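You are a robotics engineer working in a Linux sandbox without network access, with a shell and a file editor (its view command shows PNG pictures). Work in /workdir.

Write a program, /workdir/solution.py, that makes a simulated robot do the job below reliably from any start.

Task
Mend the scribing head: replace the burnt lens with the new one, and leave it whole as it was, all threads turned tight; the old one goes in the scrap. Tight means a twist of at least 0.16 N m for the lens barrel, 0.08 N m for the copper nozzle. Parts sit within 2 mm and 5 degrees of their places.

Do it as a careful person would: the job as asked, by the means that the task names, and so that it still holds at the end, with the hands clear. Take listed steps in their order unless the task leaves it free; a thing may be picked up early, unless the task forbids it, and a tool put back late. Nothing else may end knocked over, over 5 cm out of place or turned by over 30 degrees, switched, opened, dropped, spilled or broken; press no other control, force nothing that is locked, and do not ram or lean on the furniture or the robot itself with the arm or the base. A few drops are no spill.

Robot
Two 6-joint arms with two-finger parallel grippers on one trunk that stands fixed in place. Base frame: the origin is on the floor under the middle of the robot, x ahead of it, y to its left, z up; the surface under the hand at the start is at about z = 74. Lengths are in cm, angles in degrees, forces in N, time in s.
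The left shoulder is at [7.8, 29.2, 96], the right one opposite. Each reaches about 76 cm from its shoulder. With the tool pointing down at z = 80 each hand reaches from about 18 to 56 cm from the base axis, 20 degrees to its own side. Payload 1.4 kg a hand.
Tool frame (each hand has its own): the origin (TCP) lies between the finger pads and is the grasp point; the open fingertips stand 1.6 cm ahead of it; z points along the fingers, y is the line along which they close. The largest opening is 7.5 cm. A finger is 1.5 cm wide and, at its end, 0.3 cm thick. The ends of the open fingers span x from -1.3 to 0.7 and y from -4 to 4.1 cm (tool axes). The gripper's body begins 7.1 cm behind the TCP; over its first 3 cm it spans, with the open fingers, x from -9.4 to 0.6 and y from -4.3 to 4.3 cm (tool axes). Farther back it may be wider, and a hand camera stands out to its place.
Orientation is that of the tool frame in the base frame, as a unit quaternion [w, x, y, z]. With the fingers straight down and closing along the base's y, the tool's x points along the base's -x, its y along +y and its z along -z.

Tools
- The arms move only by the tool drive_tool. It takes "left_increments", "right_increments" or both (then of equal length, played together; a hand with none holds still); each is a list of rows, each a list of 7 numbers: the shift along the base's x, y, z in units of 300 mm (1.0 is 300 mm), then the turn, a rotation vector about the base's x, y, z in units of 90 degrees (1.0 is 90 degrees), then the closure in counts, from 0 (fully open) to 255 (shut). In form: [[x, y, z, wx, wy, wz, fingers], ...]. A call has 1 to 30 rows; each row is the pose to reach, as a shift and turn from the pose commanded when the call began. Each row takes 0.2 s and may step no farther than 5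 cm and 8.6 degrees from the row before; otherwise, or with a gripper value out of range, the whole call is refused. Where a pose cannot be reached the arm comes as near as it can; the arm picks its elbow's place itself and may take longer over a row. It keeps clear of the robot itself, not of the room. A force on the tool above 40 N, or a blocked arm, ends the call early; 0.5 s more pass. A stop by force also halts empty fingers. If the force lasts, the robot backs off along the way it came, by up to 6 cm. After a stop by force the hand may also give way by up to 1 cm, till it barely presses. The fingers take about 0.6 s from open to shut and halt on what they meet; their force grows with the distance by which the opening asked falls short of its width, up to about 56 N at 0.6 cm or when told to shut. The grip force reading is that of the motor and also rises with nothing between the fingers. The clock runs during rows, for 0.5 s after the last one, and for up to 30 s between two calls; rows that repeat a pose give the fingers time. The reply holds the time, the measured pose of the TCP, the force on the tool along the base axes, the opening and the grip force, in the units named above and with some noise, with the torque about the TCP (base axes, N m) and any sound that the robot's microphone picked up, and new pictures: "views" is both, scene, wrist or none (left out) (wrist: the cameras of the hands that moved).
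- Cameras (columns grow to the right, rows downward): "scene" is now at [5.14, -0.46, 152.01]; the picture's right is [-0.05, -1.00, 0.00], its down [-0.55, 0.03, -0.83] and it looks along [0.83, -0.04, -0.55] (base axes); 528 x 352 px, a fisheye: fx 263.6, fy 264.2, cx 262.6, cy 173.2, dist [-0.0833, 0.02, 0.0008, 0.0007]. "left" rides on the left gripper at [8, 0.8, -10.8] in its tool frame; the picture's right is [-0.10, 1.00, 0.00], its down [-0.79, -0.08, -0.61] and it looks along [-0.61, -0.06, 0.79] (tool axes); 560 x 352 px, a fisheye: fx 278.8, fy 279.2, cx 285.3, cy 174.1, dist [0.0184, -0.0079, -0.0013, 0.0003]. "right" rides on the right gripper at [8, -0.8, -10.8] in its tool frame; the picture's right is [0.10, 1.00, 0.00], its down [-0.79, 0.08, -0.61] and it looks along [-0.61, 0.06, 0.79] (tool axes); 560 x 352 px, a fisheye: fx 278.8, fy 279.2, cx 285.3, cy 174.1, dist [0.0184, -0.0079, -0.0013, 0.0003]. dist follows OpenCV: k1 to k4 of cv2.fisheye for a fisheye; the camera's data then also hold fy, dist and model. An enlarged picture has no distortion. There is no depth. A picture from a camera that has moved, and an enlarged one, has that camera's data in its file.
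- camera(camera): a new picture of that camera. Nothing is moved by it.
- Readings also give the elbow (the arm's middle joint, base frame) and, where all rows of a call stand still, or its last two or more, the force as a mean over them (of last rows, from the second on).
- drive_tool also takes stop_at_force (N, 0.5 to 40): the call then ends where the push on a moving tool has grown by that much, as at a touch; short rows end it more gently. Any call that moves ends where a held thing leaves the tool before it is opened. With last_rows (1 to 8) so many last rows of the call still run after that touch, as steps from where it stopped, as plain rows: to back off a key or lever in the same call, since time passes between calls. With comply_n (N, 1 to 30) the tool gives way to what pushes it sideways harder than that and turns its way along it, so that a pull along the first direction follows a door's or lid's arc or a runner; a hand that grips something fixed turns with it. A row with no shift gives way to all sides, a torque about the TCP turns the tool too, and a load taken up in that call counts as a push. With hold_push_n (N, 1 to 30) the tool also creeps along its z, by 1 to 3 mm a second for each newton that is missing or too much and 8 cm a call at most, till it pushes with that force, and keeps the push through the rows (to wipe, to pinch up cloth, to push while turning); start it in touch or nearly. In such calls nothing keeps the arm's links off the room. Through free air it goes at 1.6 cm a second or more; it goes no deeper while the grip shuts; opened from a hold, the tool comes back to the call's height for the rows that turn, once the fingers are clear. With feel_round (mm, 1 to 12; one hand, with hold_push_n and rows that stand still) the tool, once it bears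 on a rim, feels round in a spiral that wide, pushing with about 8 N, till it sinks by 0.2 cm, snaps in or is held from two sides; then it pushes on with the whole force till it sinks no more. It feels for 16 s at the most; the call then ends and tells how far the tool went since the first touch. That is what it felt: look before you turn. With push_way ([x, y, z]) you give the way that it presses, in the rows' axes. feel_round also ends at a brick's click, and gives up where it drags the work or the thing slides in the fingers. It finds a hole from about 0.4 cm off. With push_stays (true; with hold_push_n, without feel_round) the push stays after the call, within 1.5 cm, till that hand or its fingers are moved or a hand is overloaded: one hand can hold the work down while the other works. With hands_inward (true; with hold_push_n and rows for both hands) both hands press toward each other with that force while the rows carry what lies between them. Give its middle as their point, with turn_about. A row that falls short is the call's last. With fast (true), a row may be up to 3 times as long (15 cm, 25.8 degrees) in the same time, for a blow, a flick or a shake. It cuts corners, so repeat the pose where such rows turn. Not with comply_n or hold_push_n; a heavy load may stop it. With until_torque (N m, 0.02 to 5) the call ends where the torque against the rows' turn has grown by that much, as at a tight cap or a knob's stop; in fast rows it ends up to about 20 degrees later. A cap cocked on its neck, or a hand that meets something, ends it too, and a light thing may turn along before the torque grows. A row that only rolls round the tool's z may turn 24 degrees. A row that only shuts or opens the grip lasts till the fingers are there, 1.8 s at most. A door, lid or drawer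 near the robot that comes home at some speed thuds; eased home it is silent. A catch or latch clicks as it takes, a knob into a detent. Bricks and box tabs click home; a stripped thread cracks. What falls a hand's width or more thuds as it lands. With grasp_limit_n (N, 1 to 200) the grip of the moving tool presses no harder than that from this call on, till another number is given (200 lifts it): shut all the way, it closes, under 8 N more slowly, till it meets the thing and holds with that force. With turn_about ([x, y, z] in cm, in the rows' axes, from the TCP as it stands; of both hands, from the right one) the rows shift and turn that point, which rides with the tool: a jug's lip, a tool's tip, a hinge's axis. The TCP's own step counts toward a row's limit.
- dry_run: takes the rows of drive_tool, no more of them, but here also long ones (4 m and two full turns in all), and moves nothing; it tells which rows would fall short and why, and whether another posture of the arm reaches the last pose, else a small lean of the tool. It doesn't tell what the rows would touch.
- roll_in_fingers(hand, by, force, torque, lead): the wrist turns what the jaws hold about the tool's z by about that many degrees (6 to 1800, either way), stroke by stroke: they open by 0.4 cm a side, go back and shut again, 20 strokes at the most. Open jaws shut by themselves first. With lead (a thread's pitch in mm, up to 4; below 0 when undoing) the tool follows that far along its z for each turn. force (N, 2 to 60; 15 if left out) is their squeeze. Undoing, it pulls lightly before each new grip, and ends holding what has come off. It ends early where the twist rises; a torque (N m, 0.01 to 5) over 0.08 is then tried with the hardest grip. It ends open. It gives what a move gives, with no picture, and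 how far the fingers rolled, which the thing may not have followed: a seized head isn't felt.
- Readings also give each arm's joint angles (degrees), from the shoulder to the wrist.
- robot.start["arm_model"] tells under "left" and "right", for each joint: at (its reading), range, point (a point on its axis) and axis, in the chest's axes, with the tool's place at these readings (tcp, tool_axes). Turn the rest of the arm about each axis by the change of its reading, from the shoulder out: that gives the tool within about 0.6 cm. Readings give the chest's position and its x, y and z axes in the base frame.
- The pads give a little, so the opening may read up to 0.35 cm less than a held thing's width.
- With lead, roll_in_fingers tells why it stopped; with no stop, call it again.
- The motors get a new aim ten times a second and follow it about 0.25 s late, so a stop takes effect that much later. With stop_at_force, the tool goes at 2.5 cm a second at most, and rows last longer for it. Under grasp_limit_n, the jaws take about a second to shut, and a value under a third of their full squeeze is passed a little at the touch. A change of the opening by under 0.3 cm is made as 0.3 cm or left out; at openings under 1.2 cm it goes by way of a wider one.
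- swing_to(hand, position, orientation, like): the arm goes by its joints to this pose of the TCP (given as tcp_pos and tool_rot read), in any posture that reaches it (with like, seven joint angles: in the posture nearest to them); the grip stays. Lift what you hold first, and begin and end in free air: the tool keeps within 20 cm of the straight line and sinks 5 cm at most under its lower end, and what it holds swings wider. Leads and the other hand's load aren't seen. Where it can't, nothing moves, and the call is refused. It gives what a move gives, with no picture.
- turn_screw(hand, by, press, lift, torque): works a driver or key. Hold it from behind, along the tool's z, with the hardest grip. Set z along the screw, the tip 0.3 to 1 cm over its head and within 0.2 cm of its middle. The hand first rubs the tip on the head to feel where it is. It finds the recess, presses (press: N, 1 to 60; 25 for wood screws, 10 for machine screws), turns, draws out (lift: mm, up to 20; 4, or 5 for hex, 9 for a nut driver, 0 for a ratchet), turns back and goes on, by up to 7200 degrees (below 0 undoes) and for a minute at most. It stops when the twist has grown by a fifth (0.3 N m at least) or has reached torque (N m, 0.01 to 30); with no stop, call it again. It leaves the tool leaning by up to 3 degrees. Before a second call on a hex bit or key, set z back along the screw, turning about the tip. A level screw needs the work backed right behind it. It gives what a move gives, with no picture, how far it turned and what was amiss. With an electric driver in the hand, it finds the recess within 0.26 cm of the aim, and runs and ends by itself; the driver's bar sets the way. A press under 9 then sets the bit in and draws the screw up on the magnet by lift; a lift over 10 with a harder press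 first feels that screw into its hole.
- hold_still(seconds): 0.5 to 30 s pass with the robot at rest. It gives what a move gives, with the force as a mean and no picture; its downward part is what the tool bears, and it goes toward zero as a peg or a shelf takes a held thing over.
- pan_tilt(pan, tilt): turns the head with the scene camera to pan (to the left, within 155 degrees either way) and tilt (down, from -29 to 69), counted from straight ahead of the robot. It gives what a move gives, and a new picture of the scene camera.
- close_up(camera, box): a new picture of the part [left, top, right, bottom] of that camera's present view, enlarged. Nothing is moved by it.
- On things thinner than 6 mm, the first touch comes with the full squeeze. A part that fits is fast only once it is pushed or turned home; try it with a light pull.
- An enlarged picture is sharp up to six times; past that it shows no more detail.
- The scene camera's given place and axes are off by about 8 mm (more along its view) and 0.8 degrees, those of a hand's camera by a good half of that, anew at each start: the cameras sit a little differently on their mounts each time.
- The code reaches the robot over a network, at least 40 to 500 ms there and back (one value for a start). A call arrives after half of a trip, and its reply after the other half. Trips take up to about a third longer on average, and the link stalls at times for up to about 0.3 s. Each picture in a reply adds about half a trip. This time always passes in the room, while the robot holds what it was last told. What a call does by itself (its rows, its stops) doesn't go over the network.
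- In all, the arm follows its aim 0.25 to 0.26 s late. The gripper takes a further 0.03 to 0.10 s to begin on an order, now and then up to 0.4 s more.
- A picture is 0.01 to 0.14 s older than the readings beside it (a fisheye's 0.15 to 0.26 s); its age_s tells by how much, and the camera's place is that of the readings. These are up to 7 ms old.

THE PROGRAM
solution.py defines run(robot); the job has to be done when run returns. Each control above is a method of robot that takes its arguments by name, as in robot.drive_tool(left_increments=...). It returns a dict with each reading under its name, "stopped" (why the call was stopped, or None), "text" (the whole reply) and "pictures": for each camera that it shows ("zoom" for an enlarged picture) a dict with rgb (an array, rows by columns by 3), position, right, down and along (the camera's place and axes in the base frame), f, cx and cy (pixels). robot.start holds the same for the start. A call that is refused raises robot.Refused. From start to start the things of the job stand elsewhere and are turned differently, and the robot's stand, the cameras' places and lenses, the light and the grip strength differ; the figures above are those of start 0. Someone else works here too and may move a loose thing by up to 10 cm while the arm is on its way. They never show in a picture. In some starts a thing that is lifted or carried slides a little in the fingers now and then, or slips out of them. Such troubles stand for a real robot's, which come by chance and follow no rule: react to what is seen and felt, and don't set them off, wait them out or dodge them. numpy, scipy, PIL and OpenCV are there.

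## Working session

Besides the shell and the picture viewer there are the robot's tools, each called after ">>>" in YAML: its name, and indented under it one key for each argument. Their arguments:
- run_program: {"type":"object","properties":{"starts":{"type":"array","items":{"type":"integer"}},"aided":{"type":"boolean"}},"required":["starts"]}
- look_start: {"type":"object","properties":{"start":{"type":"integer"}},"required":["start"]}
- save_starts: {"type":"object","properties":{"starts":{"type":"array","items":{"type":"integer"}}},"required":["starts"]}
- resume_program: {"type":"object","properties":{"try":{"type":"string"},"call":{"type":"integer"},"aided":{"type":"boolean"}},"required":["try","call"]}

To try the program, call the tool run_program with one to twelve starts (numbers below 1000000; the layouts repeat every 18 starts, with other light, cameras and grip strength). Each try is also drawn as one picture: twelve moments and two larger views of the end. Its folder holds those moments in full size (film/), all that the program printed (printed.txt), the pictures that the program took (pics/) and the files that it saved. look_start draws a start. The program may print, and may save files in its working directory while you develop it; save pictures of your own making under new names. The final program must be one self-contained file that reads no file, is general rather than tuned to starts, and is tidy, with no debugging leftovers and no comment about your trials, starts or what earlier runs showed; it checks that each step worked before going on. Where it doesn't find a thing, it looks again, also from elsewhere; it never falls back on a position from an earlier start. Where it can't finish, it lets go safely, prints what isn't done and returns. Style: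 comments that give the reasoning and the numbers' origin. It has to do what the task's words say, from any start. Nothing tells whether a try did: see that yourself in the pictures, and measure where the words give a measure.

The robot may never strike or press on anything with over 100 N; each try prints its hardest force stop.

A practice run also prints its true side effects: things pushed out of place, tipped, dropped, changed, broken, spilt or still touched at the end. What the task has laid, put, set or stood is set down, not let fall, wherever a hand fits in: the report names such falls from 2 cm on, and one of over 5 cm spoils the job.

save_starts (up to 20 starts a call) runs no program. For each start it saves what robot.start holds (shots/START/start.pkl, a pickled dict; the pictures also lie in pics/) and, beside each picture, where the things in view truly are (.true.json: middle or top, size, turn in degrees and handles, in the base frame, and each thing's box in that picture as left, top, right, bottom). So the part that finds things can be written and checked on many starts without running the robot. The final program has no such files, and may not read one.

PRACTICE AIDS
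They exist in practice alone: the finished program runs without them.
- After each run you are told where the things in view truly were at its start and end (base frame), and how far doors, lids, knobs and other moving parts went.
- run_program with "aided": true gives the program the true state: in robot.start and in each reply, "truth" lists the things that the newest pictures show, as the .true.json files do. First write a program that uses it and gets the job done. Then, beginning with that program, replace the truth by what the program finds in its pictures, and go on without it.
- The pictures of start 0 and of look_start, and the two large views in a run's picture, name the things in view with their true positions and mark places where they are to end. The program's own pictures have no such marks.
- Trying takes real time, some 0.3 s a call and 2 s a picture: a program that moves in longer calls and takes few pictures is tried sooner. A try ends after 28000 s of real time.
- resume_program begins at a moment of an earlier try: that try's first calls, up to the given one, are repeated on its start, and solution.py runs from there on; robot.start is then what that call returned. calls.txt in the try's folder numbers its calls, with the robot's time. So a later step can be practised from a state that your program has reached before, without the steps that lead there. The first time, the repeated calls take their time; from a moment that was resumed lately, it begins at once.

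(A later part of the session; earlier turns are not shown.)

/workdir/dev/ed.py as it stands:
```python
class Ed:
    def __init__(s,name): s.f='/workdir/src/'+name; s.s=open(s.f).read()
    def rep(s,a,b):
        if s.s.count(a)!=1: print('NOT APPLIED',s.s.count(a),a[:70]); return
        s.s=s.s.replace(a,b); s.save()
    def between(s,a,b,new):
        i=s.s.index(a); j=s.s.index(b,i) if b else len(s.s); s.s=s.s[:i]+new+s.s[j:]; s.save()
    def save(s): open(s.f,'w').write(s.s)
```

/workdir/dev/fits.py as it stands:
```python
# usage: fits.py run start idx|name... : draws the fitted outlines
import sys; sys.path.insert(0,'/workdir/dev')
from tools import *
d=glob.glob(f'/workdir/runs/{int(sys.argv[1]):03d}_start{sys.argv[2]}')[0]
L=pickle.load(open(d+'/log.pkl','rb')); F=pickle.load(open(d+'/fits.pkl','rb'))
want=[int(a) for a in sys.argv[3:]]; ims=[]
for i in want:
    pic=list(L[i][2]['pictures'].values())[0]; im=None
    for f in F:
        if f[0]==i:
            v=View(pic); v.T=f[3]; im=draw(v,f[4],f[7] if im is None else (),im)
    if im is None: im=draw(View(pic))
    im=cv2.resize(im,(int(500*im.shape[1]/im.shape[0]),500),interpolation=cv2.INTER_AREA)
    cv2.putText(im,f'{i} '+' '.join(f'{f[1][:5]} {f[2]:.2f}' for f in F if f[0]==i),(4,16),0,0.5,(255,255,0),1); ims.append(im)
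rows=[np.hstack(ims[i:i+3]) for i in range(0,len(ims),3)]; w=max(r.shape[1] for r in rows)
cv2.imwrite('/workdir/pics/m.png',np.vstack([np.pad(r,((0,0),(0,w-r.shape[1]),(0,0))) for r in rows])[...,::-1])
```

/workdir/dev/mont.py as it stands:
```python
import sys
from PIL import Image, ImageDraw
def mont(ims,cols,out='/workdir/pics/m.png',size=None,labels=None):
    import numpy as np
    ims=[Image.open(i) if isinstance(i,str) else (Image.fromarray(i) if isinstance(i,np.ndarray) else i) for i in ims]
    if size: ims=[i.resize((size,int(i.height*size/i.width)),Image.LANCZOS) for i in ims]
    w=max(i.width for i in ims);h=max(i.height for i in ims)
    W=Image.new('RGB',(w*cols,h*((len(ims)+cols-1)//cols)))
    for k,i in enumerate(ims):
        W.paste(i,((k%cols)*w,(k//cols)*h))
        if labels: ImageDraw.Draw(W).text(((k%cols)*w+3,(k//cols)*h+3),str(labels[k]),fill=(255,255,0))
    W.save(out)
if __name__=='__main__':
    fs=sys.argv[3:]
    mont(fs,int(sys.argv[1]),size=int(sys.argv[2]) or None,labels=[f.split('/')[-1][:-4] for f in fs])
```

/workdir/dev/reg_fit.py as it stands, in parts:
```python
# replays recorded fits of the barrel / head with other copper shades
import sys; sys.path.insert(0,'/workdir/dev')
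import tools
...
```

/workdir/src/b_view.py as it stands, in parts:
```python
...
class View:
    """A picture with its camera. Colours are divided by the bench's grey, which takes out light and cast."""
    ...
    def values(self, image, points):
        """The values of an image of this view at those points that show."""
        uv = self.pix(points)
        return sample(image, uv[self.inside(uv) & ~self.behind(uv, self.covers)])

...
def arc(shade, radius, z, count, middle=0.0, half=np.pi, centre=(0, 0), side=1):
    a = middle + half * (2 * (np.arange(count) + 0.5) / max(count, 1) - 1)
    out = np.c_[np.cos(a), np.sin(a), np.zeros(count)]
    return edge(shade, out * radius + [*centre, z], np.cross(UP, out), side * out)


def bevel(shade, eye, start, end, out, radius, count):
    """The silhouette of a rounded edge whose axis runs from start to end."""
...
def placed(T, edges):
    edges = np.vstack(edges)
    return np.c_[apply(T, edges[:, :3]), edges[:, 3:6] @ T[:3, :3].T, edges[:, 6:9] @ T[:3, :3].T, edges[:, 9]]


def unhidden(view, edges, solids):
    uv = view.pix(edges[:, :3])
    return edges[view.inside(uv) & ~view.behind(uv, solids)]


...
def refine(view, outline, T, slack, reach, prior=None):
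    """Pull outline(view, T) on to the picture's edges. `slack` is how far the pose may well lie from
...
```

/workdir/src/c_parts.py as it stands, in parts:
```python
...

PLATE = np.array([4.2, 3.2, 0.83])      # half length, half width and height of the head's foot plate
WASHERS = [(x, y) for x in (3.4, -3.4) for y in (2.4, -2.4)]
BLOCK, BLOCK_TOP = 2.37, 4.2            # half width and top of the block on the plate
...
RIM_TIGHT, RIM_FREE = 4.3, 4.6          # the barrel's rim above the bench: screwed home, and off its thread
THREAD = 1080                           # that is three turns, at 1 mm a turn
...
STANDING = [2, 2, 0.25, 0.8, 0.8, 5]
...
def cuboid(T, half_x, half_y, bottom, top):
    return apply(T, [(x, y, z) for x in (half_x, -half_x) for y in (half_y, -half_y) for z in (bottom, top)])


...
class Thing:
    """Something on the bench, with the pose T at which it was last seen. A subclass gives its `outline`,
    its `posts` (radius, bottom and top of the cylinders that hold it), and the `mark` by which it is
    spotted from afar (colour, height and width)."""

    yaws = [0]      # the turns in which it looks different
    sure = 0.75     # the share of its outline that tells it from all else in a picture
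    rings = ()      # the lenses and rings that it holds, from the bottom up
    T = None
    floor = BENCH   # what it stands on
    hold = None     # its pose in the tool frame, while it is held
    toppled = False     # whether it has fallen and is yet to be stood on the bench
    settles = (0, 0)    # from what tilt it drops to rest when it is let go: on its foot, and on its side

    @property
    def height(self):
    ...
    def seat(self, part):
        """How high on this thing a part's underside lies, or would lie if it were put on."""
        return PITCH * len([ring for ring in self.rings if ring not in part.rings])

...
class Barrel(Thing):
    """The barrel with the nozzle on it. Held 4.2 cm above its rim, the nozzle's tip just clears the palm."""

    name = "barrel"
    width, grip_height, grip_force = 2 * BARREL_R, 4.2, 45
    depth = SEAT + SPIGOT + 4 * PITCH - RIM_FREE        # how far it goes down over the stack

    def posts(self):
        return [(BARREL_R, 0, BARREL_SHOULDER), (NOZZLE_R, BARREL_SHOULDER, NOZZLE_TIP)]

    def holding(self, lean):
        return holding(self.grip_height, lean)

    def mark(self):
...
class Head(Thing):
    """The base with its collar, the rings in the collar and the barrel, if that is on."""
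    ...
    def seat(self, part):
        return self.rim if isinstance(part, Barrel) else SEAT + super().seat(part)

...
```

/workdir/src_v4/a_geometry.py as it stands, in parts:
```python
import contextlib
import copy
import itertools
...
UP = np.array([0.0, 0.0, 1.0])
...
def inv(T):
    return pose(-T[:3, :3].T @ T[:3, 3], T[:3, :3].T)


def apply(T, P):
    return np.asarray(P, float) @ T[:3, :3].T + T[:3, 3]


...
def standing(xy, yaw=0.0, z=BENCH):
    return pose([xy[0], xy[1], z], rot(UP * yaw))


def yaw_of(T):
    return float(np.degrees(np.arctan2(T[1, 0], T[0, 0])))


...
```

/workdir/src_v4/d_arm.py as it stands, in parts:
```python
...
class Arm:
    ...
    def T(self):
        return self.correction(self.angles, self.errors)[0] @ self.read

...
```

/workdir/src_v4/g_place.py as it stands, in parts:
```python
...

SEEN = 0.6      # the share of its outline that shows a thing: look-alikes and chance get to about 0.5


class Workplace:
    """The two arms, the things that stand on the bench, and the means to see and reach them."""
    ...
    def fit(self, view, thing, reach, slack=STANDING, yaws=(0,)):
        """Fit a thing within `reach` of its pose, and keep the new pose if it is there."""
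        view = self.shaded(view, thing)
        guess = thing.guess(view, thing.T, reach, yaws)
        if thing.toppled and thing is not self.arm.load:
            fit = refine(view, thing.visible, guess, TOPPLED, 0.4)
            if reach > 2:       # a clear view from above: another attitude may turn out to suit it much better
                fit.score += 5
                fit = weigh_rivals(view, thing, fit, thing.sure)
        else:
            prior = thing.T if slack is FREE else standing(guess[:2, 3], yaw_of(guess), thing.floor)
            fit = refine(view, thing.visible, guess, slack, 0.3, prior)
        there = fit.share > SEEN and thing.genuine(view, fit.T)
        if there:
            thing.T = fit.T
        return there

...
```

View /workdir/pics/m.png

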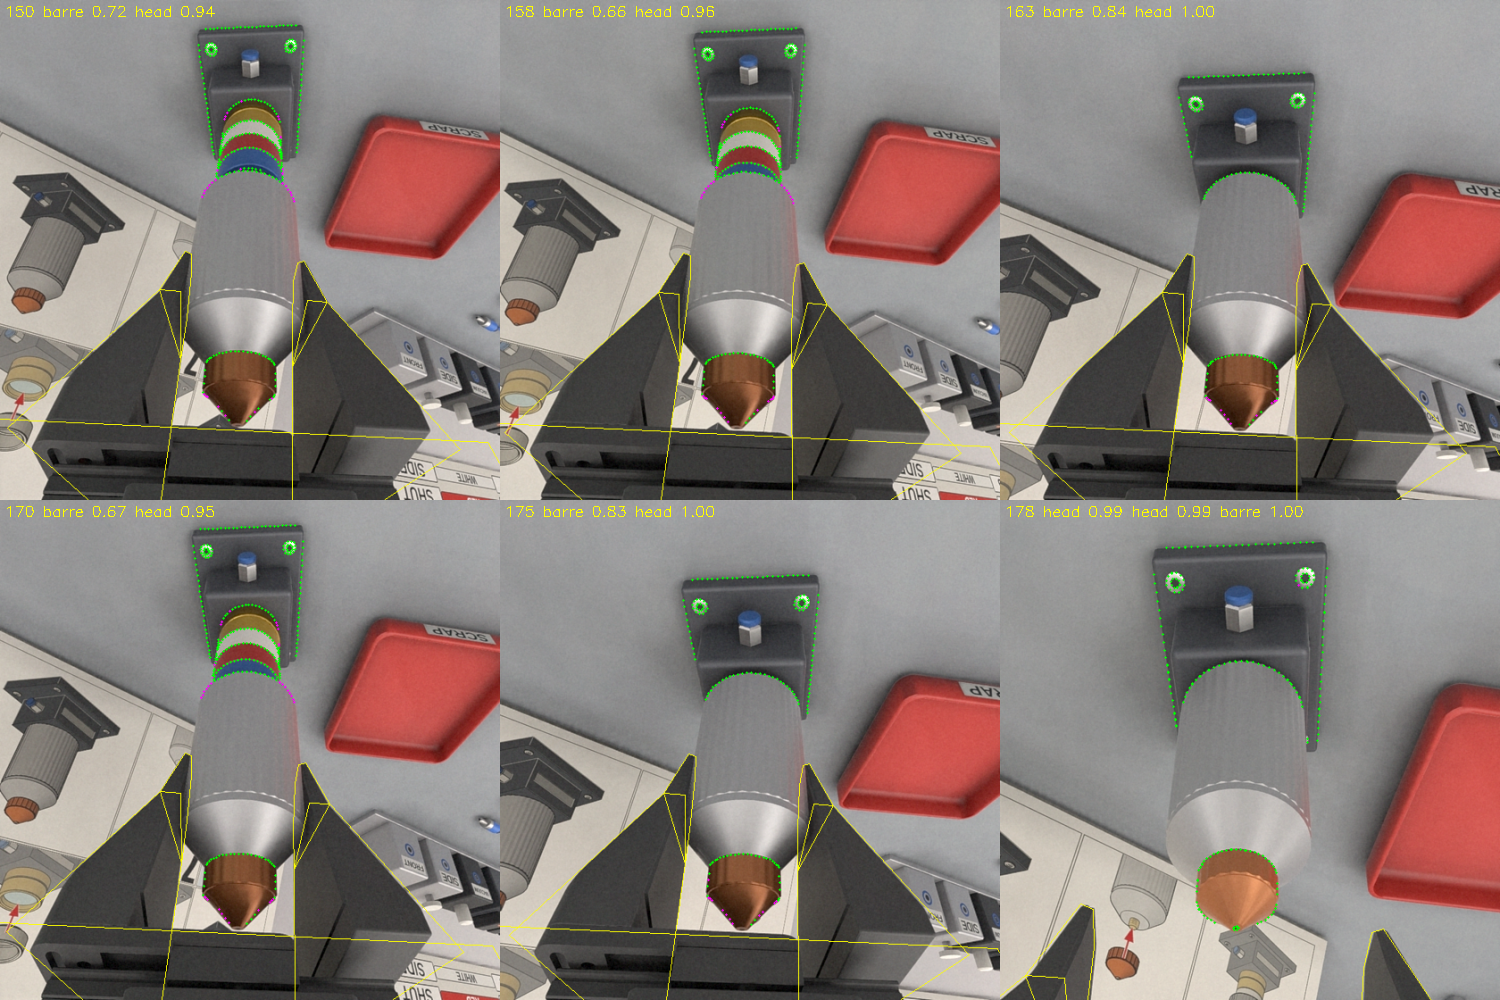

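```bash
cd /workdir; cat > /tmp/e3.py <<'EOF'
import sys
sys.path.insert(0,'/workdir/dev')
from ed import Ed
e=Ed('g_place.py')
e.rep('''SEEN = 0.6      # the share of its outline that shows a thing: look-alikes and chance get to about 0.5


''','')
e.rep('fit.share > SEEN and','fit.share > thing.seen and')
e=Ed('c_parts.py')
e.rep('''    sure = 0.75     # the share of its outline that tells it from all else in a picture
''','''    seen = 0.6      # the share of its outline that shows it where it is expected: chance gets to about 0.5
    sure = 0.75     # and the share that tells it from all else in a picture
''')
e.rep('''    name = "barrel"
''','''    name = "barrel"
    seen = 0.5      # it loses edges against the bench, but copper ones don't come by chance
''')
EOF
python3 /tmp/e3.py; grep -n SEEN src/*.py dev/*.py | head; grep -B6 -A8 -E " off .* 0\.[34] *\]" runs/032_*/dbg.txt | cut -c10-180; echo; grep -E " fit " runs/032_*/dbg.txt | grep -v "fit barrel" | sed -E 's/.*start([0-9]+).dbg.txt: *([0-9]+) +fit (.*) ([01]\.[0-9]+) d.*/\4 \1 \2 \3/' | sort -n | head -24
```

```text
start121/dbg.txt- 102   route 8 to [36.98  6.59 83.33] hd -37 lean 6 clear 0.8
start121/dbg.txt- 104   fit new lens 0.80 d [ 0.03  0.02  0.07  1.05  2.01 -0.02] at [36.9   6.6  80.78] genuine True
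start121/dbg.txt- 104   fit head 0.69 d [-0.1   0.04  0.01  0.43  0.14 -0.42] at [36.68  6.76 74.05]
start121/dbg.txt- 104   off [ 0.2  -0.12  1.93]
start121/dbg.txt- 106   fit new lens 0.95 d [ 0.11 -0.1  -0.17 -1.3  -0.85 -0.  ] at [36.73  6.59 79.21] genuine True
start121/dbg.txt- 106   fit head 0.95 d [-0.02 -0.    0.06 -0.14 -0.14 -0.06] at [36.65  6.75 74.12]
start121/dbg.txt: 106   off [ 0.07 -0.14  0.3 ]
start121/dbg.txt- 108   fit new lens 0.77 d [-0.08  0.06  0.11  0.47  0.87 -0.02] at [36.74  6.68 79.75] genuine True
start121/dbg.txt- 108   fit head 0.65 d [ 0.06  0.01 -0.06 -0.03 -0.12  0.05] at [36.72  6.76 74.06]
start121/dbg.txt- 108   off [ 0.03 -0.07  0.9 ]
start121/dbg.txt- 109   lag [ 0.02 -0.02  0.15 -0.04  0.06 -0.05] F [-1.73  1.16  3.32] M 0.05 hd -37.0 z 81.41
start121/dbg.txt- 110   fit new lens 0.89 d [ 0.06 -0.07 -0.12 -0.71 -0.25  0.01] at [36.76  6.7  78.71] genuine True
start121/dbg.txt- 110   fit head 0.76 d [ 0.07 -0.01 -0.03 -0.78 -0.98  0.05] at [36.79  6.75 74.02]
start121/dbg.txt- 110   off [ 0.06 -0.1  -0.11]
start121/dbg.txt- 113   fit head 0.79 d [-0.13  0.05  0.08  0.99  1.18 -0.1 ] at [36.66  6.8  74.1 ]

start131/dbg.txt- 109   off [-0.11 -0.16  0.78]
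start131/dbg.txt- 111   fit new lens 0.89 d [-0.03  0.01 -0.03 -0.1  -0.02 -0.01] at [30.61  8.88 79.52] genuine True
start131/dbg.txt- 111   fit head 0.87 d [-0.02  0.01 -0.02  0.09  0.06  0.03] at [30.65  8.99 74.08]
start131/dbg.txt- 111   off [-0.05 -0.1   0.65]
start131/dbg.txt- 113   fit new lens 1.00 d [ 0.18 -0.16 -0.16 -0.64 -0.63  0.  ] at [30.8   8.83 79.29] genuine True
start131/dbg.txt- 113   fit head 0.87 d [ 0.02 -0.05  0.01 -0.11 -0.17 -0.17] at [30.66  8.94 74.09]
start131/dbg.txt: 113   off [ 0.13 -0.11  0.4 ]
start131/dbg.txt- 115   fit new lens 0.89 d [-0.14  0.11  0.18  0.8   0.47 -0.02] at [30.61  8.99 79.67] genuine True
start131/dbg.txt- 115   fit head 0.87 d [-0.09 -0.08  0.03  0.01  0.12 -0.18] at [30.57  8.86 74.12]
start131/dbg.txt- 115   off [0.02 0.12 0.75]
start131/dbg.txt- 117   lag [-0.05 -0.07  0.13 -0.32 -0.06  0.11] F [ 0.2  -0.11  1.24] M 0.0 hd -40.3 z 81.47
start131/dbg.txt- 118   fit new lens 0.97 d [ 0.09 -0.06 -0.09 -0.44 -0.46 -0.  ] at [30.68  8.89 78.84] genuine True
start131/dbg.txt- 118   fit head 0.85 d [ 0.03  0.05 -0.06 -0.15 -0.12  0.16] at [30.61  8.91 74.06]
start131/dbg.txt- 118   off [ 0.06 -0.04 -0.02]
start131/dbg.txt- 121   fit head 0.87 d [ 0.03  0.01 -0.02 -0.23 -0.13 -0.02] at [30.64  8.92 74.04]

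0.56 131 130 burnt lens
0.65 121 108 head
0.69 121 104 head
0.69 130 85 burnt lens with what is on it
0.70 126 254 scrap tray
0.71 120 82 burnt lens with what is on it
0.71 125 86 burnt lens with what is on it
0.72 123 105 head
0.72 123 107 head
0.72 123 111 head
0.72 123 88 burnt lens with what is on it
0.72 126 90 burnt lens with what is on it
0.73 123 109 head
0.74 122 82 burnt lens with what is on it
0.75 121 86 burnt lens with what is on it
0.75 123 103 head
0.75 123 85 burnt lens with what is on it
0.75 131 89 burnt lens with what is on it
0.76 120 109 head
0.76 121 110 head
0.77 121 108 new lens
0.77 123 113 head
0.77 124 87 burnt lens with what is on it
0.77 131 107 head
```

```bash
cd /workdir; sed -n '/^ 12[2-9]/p;/^ 13[0-5]/p' runs/032_start131/dbg.txt | cut -c1-170; python3 dev/fits.py 32 121 104 106 108 110 113 86; cp pics/m.png pics/m1.png; python3 dev/fits.py 32 131 130 ; python3 - <<'EOF'
import cv2,numpy as np
a=cv2.imread('/workdir/pics/m1.png'); b=cv2.imread('/workdir/pics/m.png')
b=np.pad(b,((0,a.shape[0]-b.shape[0]),(0,0),(0,0)))
cv2.imwrite('/workdir/pics/m.png',np.hstack([a,b]))
EOF
```

```text
 122   route 5 to [40.96 17.59 83.93] hd -20 lean 14 clear 2.3
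 124   fit burnt lens with what is on it 0.93 d [-0.05 -0.1  -0.03 -0.05  0.14  0.06] at [42.58 16.92 73.93] genuine True
 126   fit burnt lens with what is on it 0.91 d [ 0.05 -0.04  0.   -0.09 -0.07  0.05] at [42.63 16.87 73.93] genuine True
 128   squeeze (15, 3.49) True 3.47
 130   fit spacer ring with what is on it 0.94 d [-0.01  0.03  0.01  0.14  0.14  0.02] at [42.49 16.9  76.18] genuine True
 130   fit burnt lens 0.56 d [-0.25  0.07  0.55  0.84  2.24  0.  ] at [42.37 16.94 74.47] genuine True
 130   along False
 131  put_on spacer ring with what is on it t 220.1
 131   route 12 to [30.55  9.13 84.7 ] hd -40 lean 15 clear 1.9
 133   fit spacer ring with what is on it 0.94 d [-0.05  0.08  0.03 -0.11  0.28  0.  ] at [30.5   8.99 82.12] genuine True
 133   fit head 0.91 d [-0.02 -0.03 -0.01 -0.41  0.04 -0.25] at [30.61  8.91 74.07]
 133   off [-0.12  0.01  1.85]
 135   fit spacer ring with what is on it 0.95 d [ 0.01 -0.03 -0.03  0.05 -0.05 -0.  ] at [30.57  8.84 80.91] genuine True
 135   fit head 0.89 d [-0.02 -0.04 -0.02  0.04 -0.15  0.04] at [30.58  8.87 74.05]
 135   off [-0.01 -0.09  0.66]
```

View /workdir/pics/m.png

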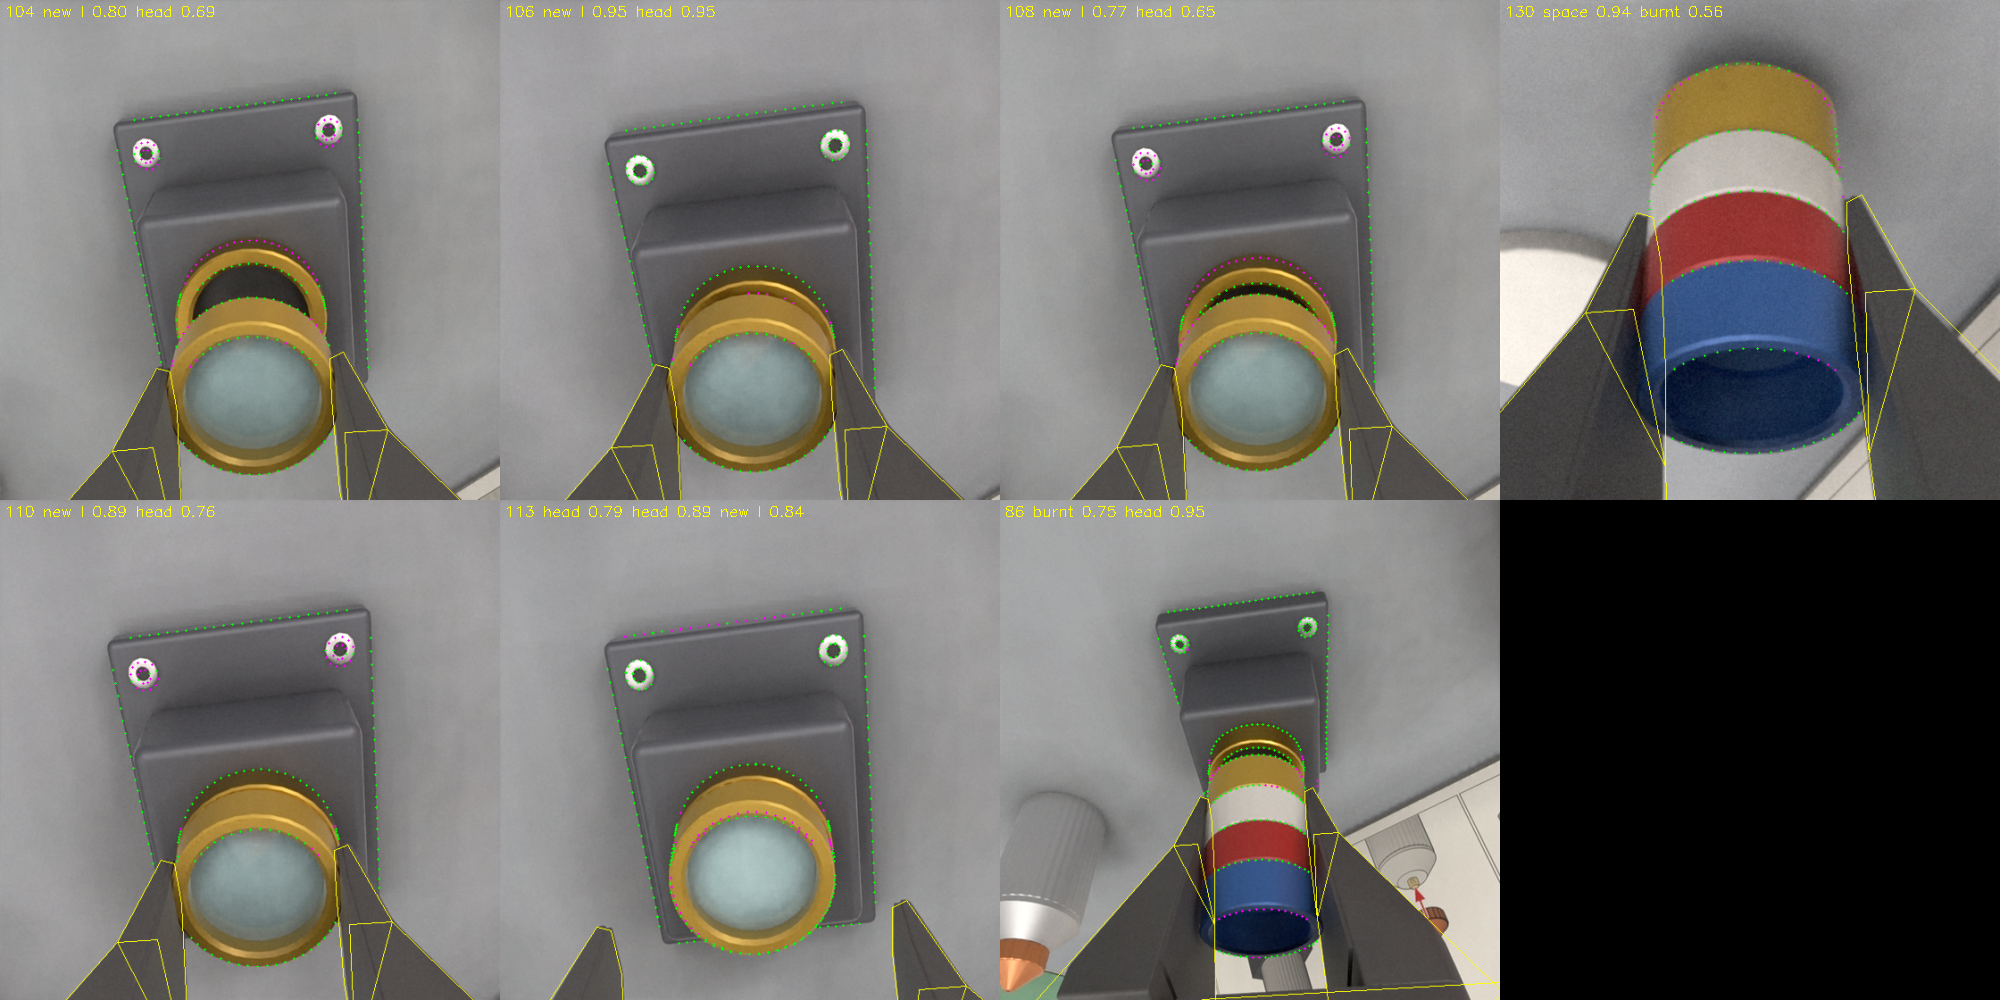

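```bash
cd /workdir; cat > dev/reg_head.py <<'EOF'
import sys; sys.path.insert(0,'/workdir/dev')
import tools
from tools import *
rng=np.random.default_rng(0)
cases=[]
for d in sorted(glob.glob('/workdir/runs/032_start*')+glob.glob('/workdir/runs/021_start*')):
    F=pickle.load(open(d+'/fits.pkl','rb')); H=[f for f in F if f[1]=='head' and f[2]>0.5]
    if not H: continue
    L=pickle.load(open(d+'/log.pkl','rb'))
    low=sorted(H,key=lambda f:f[2])[:3]; rest=[H[i] for i in rng.choice(len(H),2,replace=False)]
    for f in low+rest:
        pic=list(L[f[0]][2]['pictures'].values())[0]
        cases.append((d[-7:],f,{k:v for k,v in pic.items()}))
pickle.dump(cases,open('/tmp/headcases.pkl','wb')); print(len(cases))
EOF
cd dev; python3 reg_head.py; cat > reg_head2.py <<'EOF'
import sys; sys.path.insert(0,'/workdir/dev')
import tools
from tools import *
cases=pickle.load(open('/tmp/headcases.pkl','rb'))
V=[]
for n,f,pic in cases:
    v=View(pic); v.T=f[3]; v.covers=f[7]
    th=Head(f[8][0],Barrel() if f[8][1] else None); th.thread.undone=np.interp(f[9],[RIM_TIGHT,RIM_FREE],[0,THREAD])
    V.append((v,th,f[5]))
P=dict(px=4.2,py=3.2,pz=0.83,r=0.12,fz=0.75,wx=3.4,wy=2.4,wz=1.02,wz2=0.99,r1=0.164,r2=0.34,B=2.37,BT=4.2)
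def make(P):
    def box_outline(view, T, shade, half, radius, count, foot=True):
        eye, edges = apply(inv(T), view.eye), []
        for out in np.array([(1, 0, 0), (-1, 0, 0), (0, 1, 0), (0, -1, 0)], float):
            middle, along = out * (half - radius), np.cross(UP, out) * (half - radius)
            near = (eye - middle) @ out > 0
            middle = middle + UP * (P['fz'] * radius if near else half[2] - radius)
            if foot or not near:
                edges.append(bevel(shade, eye, middle - along, middle + along, out, radius, count))
        return edges
    def base_outline(view, T):
        PL=np.array([P['px'],P['py'],P['pz']])
        plate = box_outline(view, T, "dark", PL, P['r'], 24)
        for centre in [(x, y) for x in (P['wx'], -P['wx']) for y in (P['wy'], -P['wy'])]:
            plate += [arc("dark", P['r1'], P['wz'], 8, centre=centre), arc("light", P['r2'], P['wz2'], 12, centre=centre)]
        block = box_outline(view, T, "dark", np.array([P['B'], P['B'], P['BT']]), 0.12, 16, foot=False)
        return np.vstack([unhidden(view, placed(T, plate), [cuboid(T, BLOCK, BLOCK, PLATE[2], BLOCK_TOP)]),
                          unhidden(view, placed(T, block), [cuboid(T, *PLATE[:2], 0, PLATE[2])])])
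    tools.base_outline=base_outline
def ev(P):
    make(P)
    return np.array([refine(v,th.visible,T,STANDING,0.2,standing(T[:2,3],yaw_of(T))).share for v,th,T in V])
def rep(tag,s): print(tag,'mean %.4f min %.2f p10 %.3f'%(s.mean(),s.min(),np.percentile(s,10)),flush=True)
import time; t=time.time(); s=ev(P); rep('base',s); print(time.time()-t)
steps=dict(px=0.03,py=0.03,pz=0.04,r=0.06,fz=0.4,wx=0.02,wy=0.02,wz=0.04,wz2=0.04,r1=0.012,r2=0.015,B=0.03,BT=0.04)
for k in list(steps)[int(sys.argv[1])::2]:
    for sg in (-1,1): rep(f'{k} {P[k]+sg*steps[k]:.3f}',ev({**P,k:P[k]+sg*steps[k]}))
EOF
export OMP_NUM_THREADS=1; (python3 reg_head2.py 0 > /tmp/h0.txt & python3 reg_head2.py 1 > /tmp/h1.txt; wait); cat /tmp/h0.txt /tmp/h1.txt
```

```text
120
base mean 0.8549 min 0.49 p10 0.720
21.340213775634766
px 4.170 mean 0.8619 min 0.51 p10 0.723
px 4.230 mean 0.8513 min 0.48 p10 0.728
pz 0.790 mean 0.8516 min 0.51 p10 0.713
pz 0.870 mean 0.8574 min 0.48 p10 0.728
fz 0.350 mean 0.8459 min 0.48 p10 0.713
fz 1.150 mean 0.8560 min 0.51 p10 0.709
wy 2.380 mean 0.8442 min 0.47 p10 0.703
wy 2.420 mean 0.8567 min 0.54 p10 0.707
wz2 0.950 mean 0.8557 min 0.49 p10 0.710
wz2 1.030 mean 0.8511 min 0.48 p10 0.707
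r2 0.325 mean 0.8524 min 0.49 p10 0.715
r2 0.355 mean 0.8576 min 0.50 p10 0.716
BT 4.160 mean 0.8559 min 0.50 p10 0.726
BT 4.240 mean 0.8548 min 0.50 p10 0.713
base mean 0.8549 min 0.49 p10 0.720
20.81961488723755
py 3.170 mean 0.8550 min 0.54 p10 0.697
py 3.230 mean 0.8443 min 0.48 p10 0.732
r 0.060 mean 0.8543 min 0.49 p10 0.728
r 0.180 mean 0.8540 min 0.53 p10 0.718
wx 3.380 mean 0.8430 min 0.49 p10 0.690
wx 3.420 mean 0.8672 min 0.51 p10 0.735
wz 0.980 mean 0.8567 min 0.49 p10 0.715
wz 1.060 mean 0.8497 min 0.49 p10 0.714
r1 0.152 mean 0.8566 min 0.51 p10 0.723
r1 0.176 mean 0.8544 min 0.48 p10 0.710
B 2.340 mean 0.8548 min 0.50 p10 0.726
B 2.400 mean 0.8579 min 0.53 p10 0.715
```

```bash
cd /workdir/dev; python3 - <<'EOF'
s=open('reg_head2.py').read()
s=s[:s.index('import time')]+'''
C=[dict(),dict(wx=3.42,px=4.18),dict(wx=3.43,px=4.17),dict(wx=3.44,px=4.2),dict(wx=3.43,px=4.18,wy=2.42,py=3.19),dict(wx=3.43,px=4.18,wy=2.42,py=3.19,wz=0.99,wz2=0.97,pz=0.85,r2=0.35,r1=0.158),
dict(wx=3.42,px=4.18,wy=2.41,py=3.18,wz=0.99,wz2=0.97,pz=0.85,r2=0.35,r1=0.158),dict(wx=3.44,px=4.2,wy=2.43,py=3.2,wz=0.99,wz2=0.97,pz=0.85,r2=0.35,r1=0.158,B=2.39)]
for c in C[int(sys.argv[1])::2]:
    s=ev({**P,**c}); rep(str(c),s)
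    print('    ',[(cases[i][0],cases[i][1][0],round(cases[i][1][2],2),round(s[i],2)) for i in np.argsort(s)[:6]])
'''
open('reg_head3.py','w').write(s)
EOF
export OMP_NUM_THREADS=1; (python3 reg_head3.py 0 > /tmp/h0.txt & python3 reg_head3.py 1 > /tmp/h1.txt; wait); cat /tmp/h0.txt /tmp/h1.txt | sed 's/np.float64//g'
```

```text
{} mean 0.8549 min 0.49 p10 0.720
     [('start96', 261, 0.52, (0.49)), ('start96', 228, 0.54, (0.52)), ('start96', 165, 0.52, (0.52)), ('start96', 184, 0.52, (0.54)), ('tart100', 103, 0.65, (0.65)), ('tart121', 108, 0.65, (0.65))]
{'wx': 3.43, 'px': 4.17} mean 0.8500 min 0.49 p10 0.729
     [('start96', 184, 0.52, (0.5)), ('start96', 261, 0.52, (0.52)), ('start96', 228, 0.54, (0.52)), ('start96', 165, 0.52, (0.52)), ('tart127', 116, 0.78, (0.71)), ('tart120', 102, 0.83, (0.72))]
{'wx': 3.43, 'px': 4.18, 'wy': 2.42, 'py': 3.19} mean 0.8610 min 0.54 p10 0.740
     [('start96', 184, 0.52, (0.54)), ('start96', 228, 0.54, (0.54)), ('start96', 165, 0.52, (0.54)), ('start96', 261, 0.52, (0.54)), ('tart127', 116, 0.78, (0.71)), ('tart101', 98, 0.73, (0.72))]
{'wx': 3.42, 'px': 4.18, 'wy': 2.41, 'py': 3.18, 'wz': 0.99, 'wz2': 0.97, 'pz': 0.85, 'r2': 0.35, 'r1': 0.158} mean 0.8659 min 0.54 p10 0.744
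     [('start96', 165, 0.52, (0.54)), ('start96', 184, 0.52, (0.54)), ('start96', 261, 0.52, (0.54)), ('start96', 228, 0.54, (0.55)), ('tart121', 108, 0.65, (0.71)), ('tart121', 108, 0.65, (0.71))]
{'wx': 3.42, 'px': 4.18} mean 0.8731 min 0.53 p10 0.758
     [('start96', 228, 0.54, (0.53)), ('start96', 184, 0.52, (0.54)), ('start96', 261, 0.52, (0.54)), ('start96', 165, 0.52, (0.54)), ('tart121', 108, 0.65, (0.71)), ('tart121', 108, 0.65, (0.71))]
{'wx': 3.44, 'px': 4.2} mean 0.8710 min 0.53 p10 0.773
     [('start96', 184, 0.52, (0.53)), ('start96', 261, 0.52, (0.54)), ('start96', 228, 0.54, (0.54)), ('start96', 165, 0.52, (0.55)), ('tart131', 107, 0.77, (0.71)), ('tart121', 108, 0.65, (0.72))]
{'wx': 3.43, 'px': 4.18, 'wy': 2.42, 'py': 3.19, 'wz': 0.99, 'wz2': 0.97, 'pz': 0.85, 'r2': 0.35, 'r1': 0.158} mean 0.8639 min 0.52 p10 0.744
     [('start96', 184, 0.52, (0.52)), ('start96', 261, 0.52, (0.54)), ('start96', 165, 0.52, (0.54)), ('start96', 228, 0.54, (0.55)), ('tart127', 116, 0.78, (0.68)), ('tart101', 98, 0.73, (0.72))]
{'wx': 3.44, 'px': 4.2, 'wy': 2.43, 'py': 3.2, 'wz': 0.99, 'wz2': 0.97, 'pz': 0.85, 'r2': 0.35, 'r1': 0.158, 'B': 2.39} mean 0.8669 min 0.54 p10 0.756
     [('start96', 184, 0.52, (0.54)), ('start96', 165, 0.52, (0.54)), ('start96', 228, 0.54, (0.55)), ('start96', 261, 0.52, (0.55)), ('tart121', 108, 0.65, (0.72)), ('tart121', 108, 0.65, (0.72))]
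```

```bash
cd /workdir; cat > /tmp/e4.py <<'EOF'
import sys
sys.path.insert(0,'/workdir/dev')
from ed import Ed
e=Ed('c_parts.py')
e.rep('PLATE = np.array([4.2, 3.2, 0.83])      #','PLATE = np.array([4.19, 3.2, 0.83])     #')
e.rep('for x in (3.4, -3.4)','for x in (3.43, -3.43)')
e=Ed('a_geometry.py')
e.rep('''import contextlib
''','''"""Mend the scribing head: replace its burnt lens with the new one.

The head stands nozzle up. In its collar sits the lens, on that a spacer ring, a cover window and a gas
ring, and over them all is screwed the barrel, which carries the nozzle. The robot unscrews the barrel
and stands it on the bench, lifts out the pile of rings, puts in the new lens and the three rings, screws
the barrel on, twists both threads tight, and sets the burnt lens down in the scrap tray.

The arms' readings are off by more than the parts' play. So every part is measured by fitting its outline
to a hand camera's picture, and is steered by what that shows of it and of its seat. Each step is chosen
from where the parts were last seen, which also covers parts that have been moved or have slipped.
"""

import contextlib
''')
EOF
python3 /tmp/e4.py; cd dev; export OMP_NUM_THREADS=1; (python3 reg_survey.py 0 > /tmp/rs0.txt 2>&1 &  python3 reg_survey.py 1 > /tmp/rs1.txt 2>&1; wait); tail -n 30 /tmp/rs0.txt /tmp/rs1.txt | cut -c1-160; cd ..; dev/mk.sh dev/trace.py dev/r1.py
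```

```text
==> /tmp/rs0.txt <==
./014_start31 [1.2, 1.3] ['new lens']
..............................032_start128 [2.5, 2.2, 2.8] []
.
==> /tmp/rs1.txt <==
../014_start34 [0.3, 0.3] ['scrap tray']
.........../020_start73 [2.5, 3.2, 2.6] []
......021_start113 [2.7, 3.0, 2.9] []
.../029_start73 [2.5, 3.2, 2.6] []
.......
```

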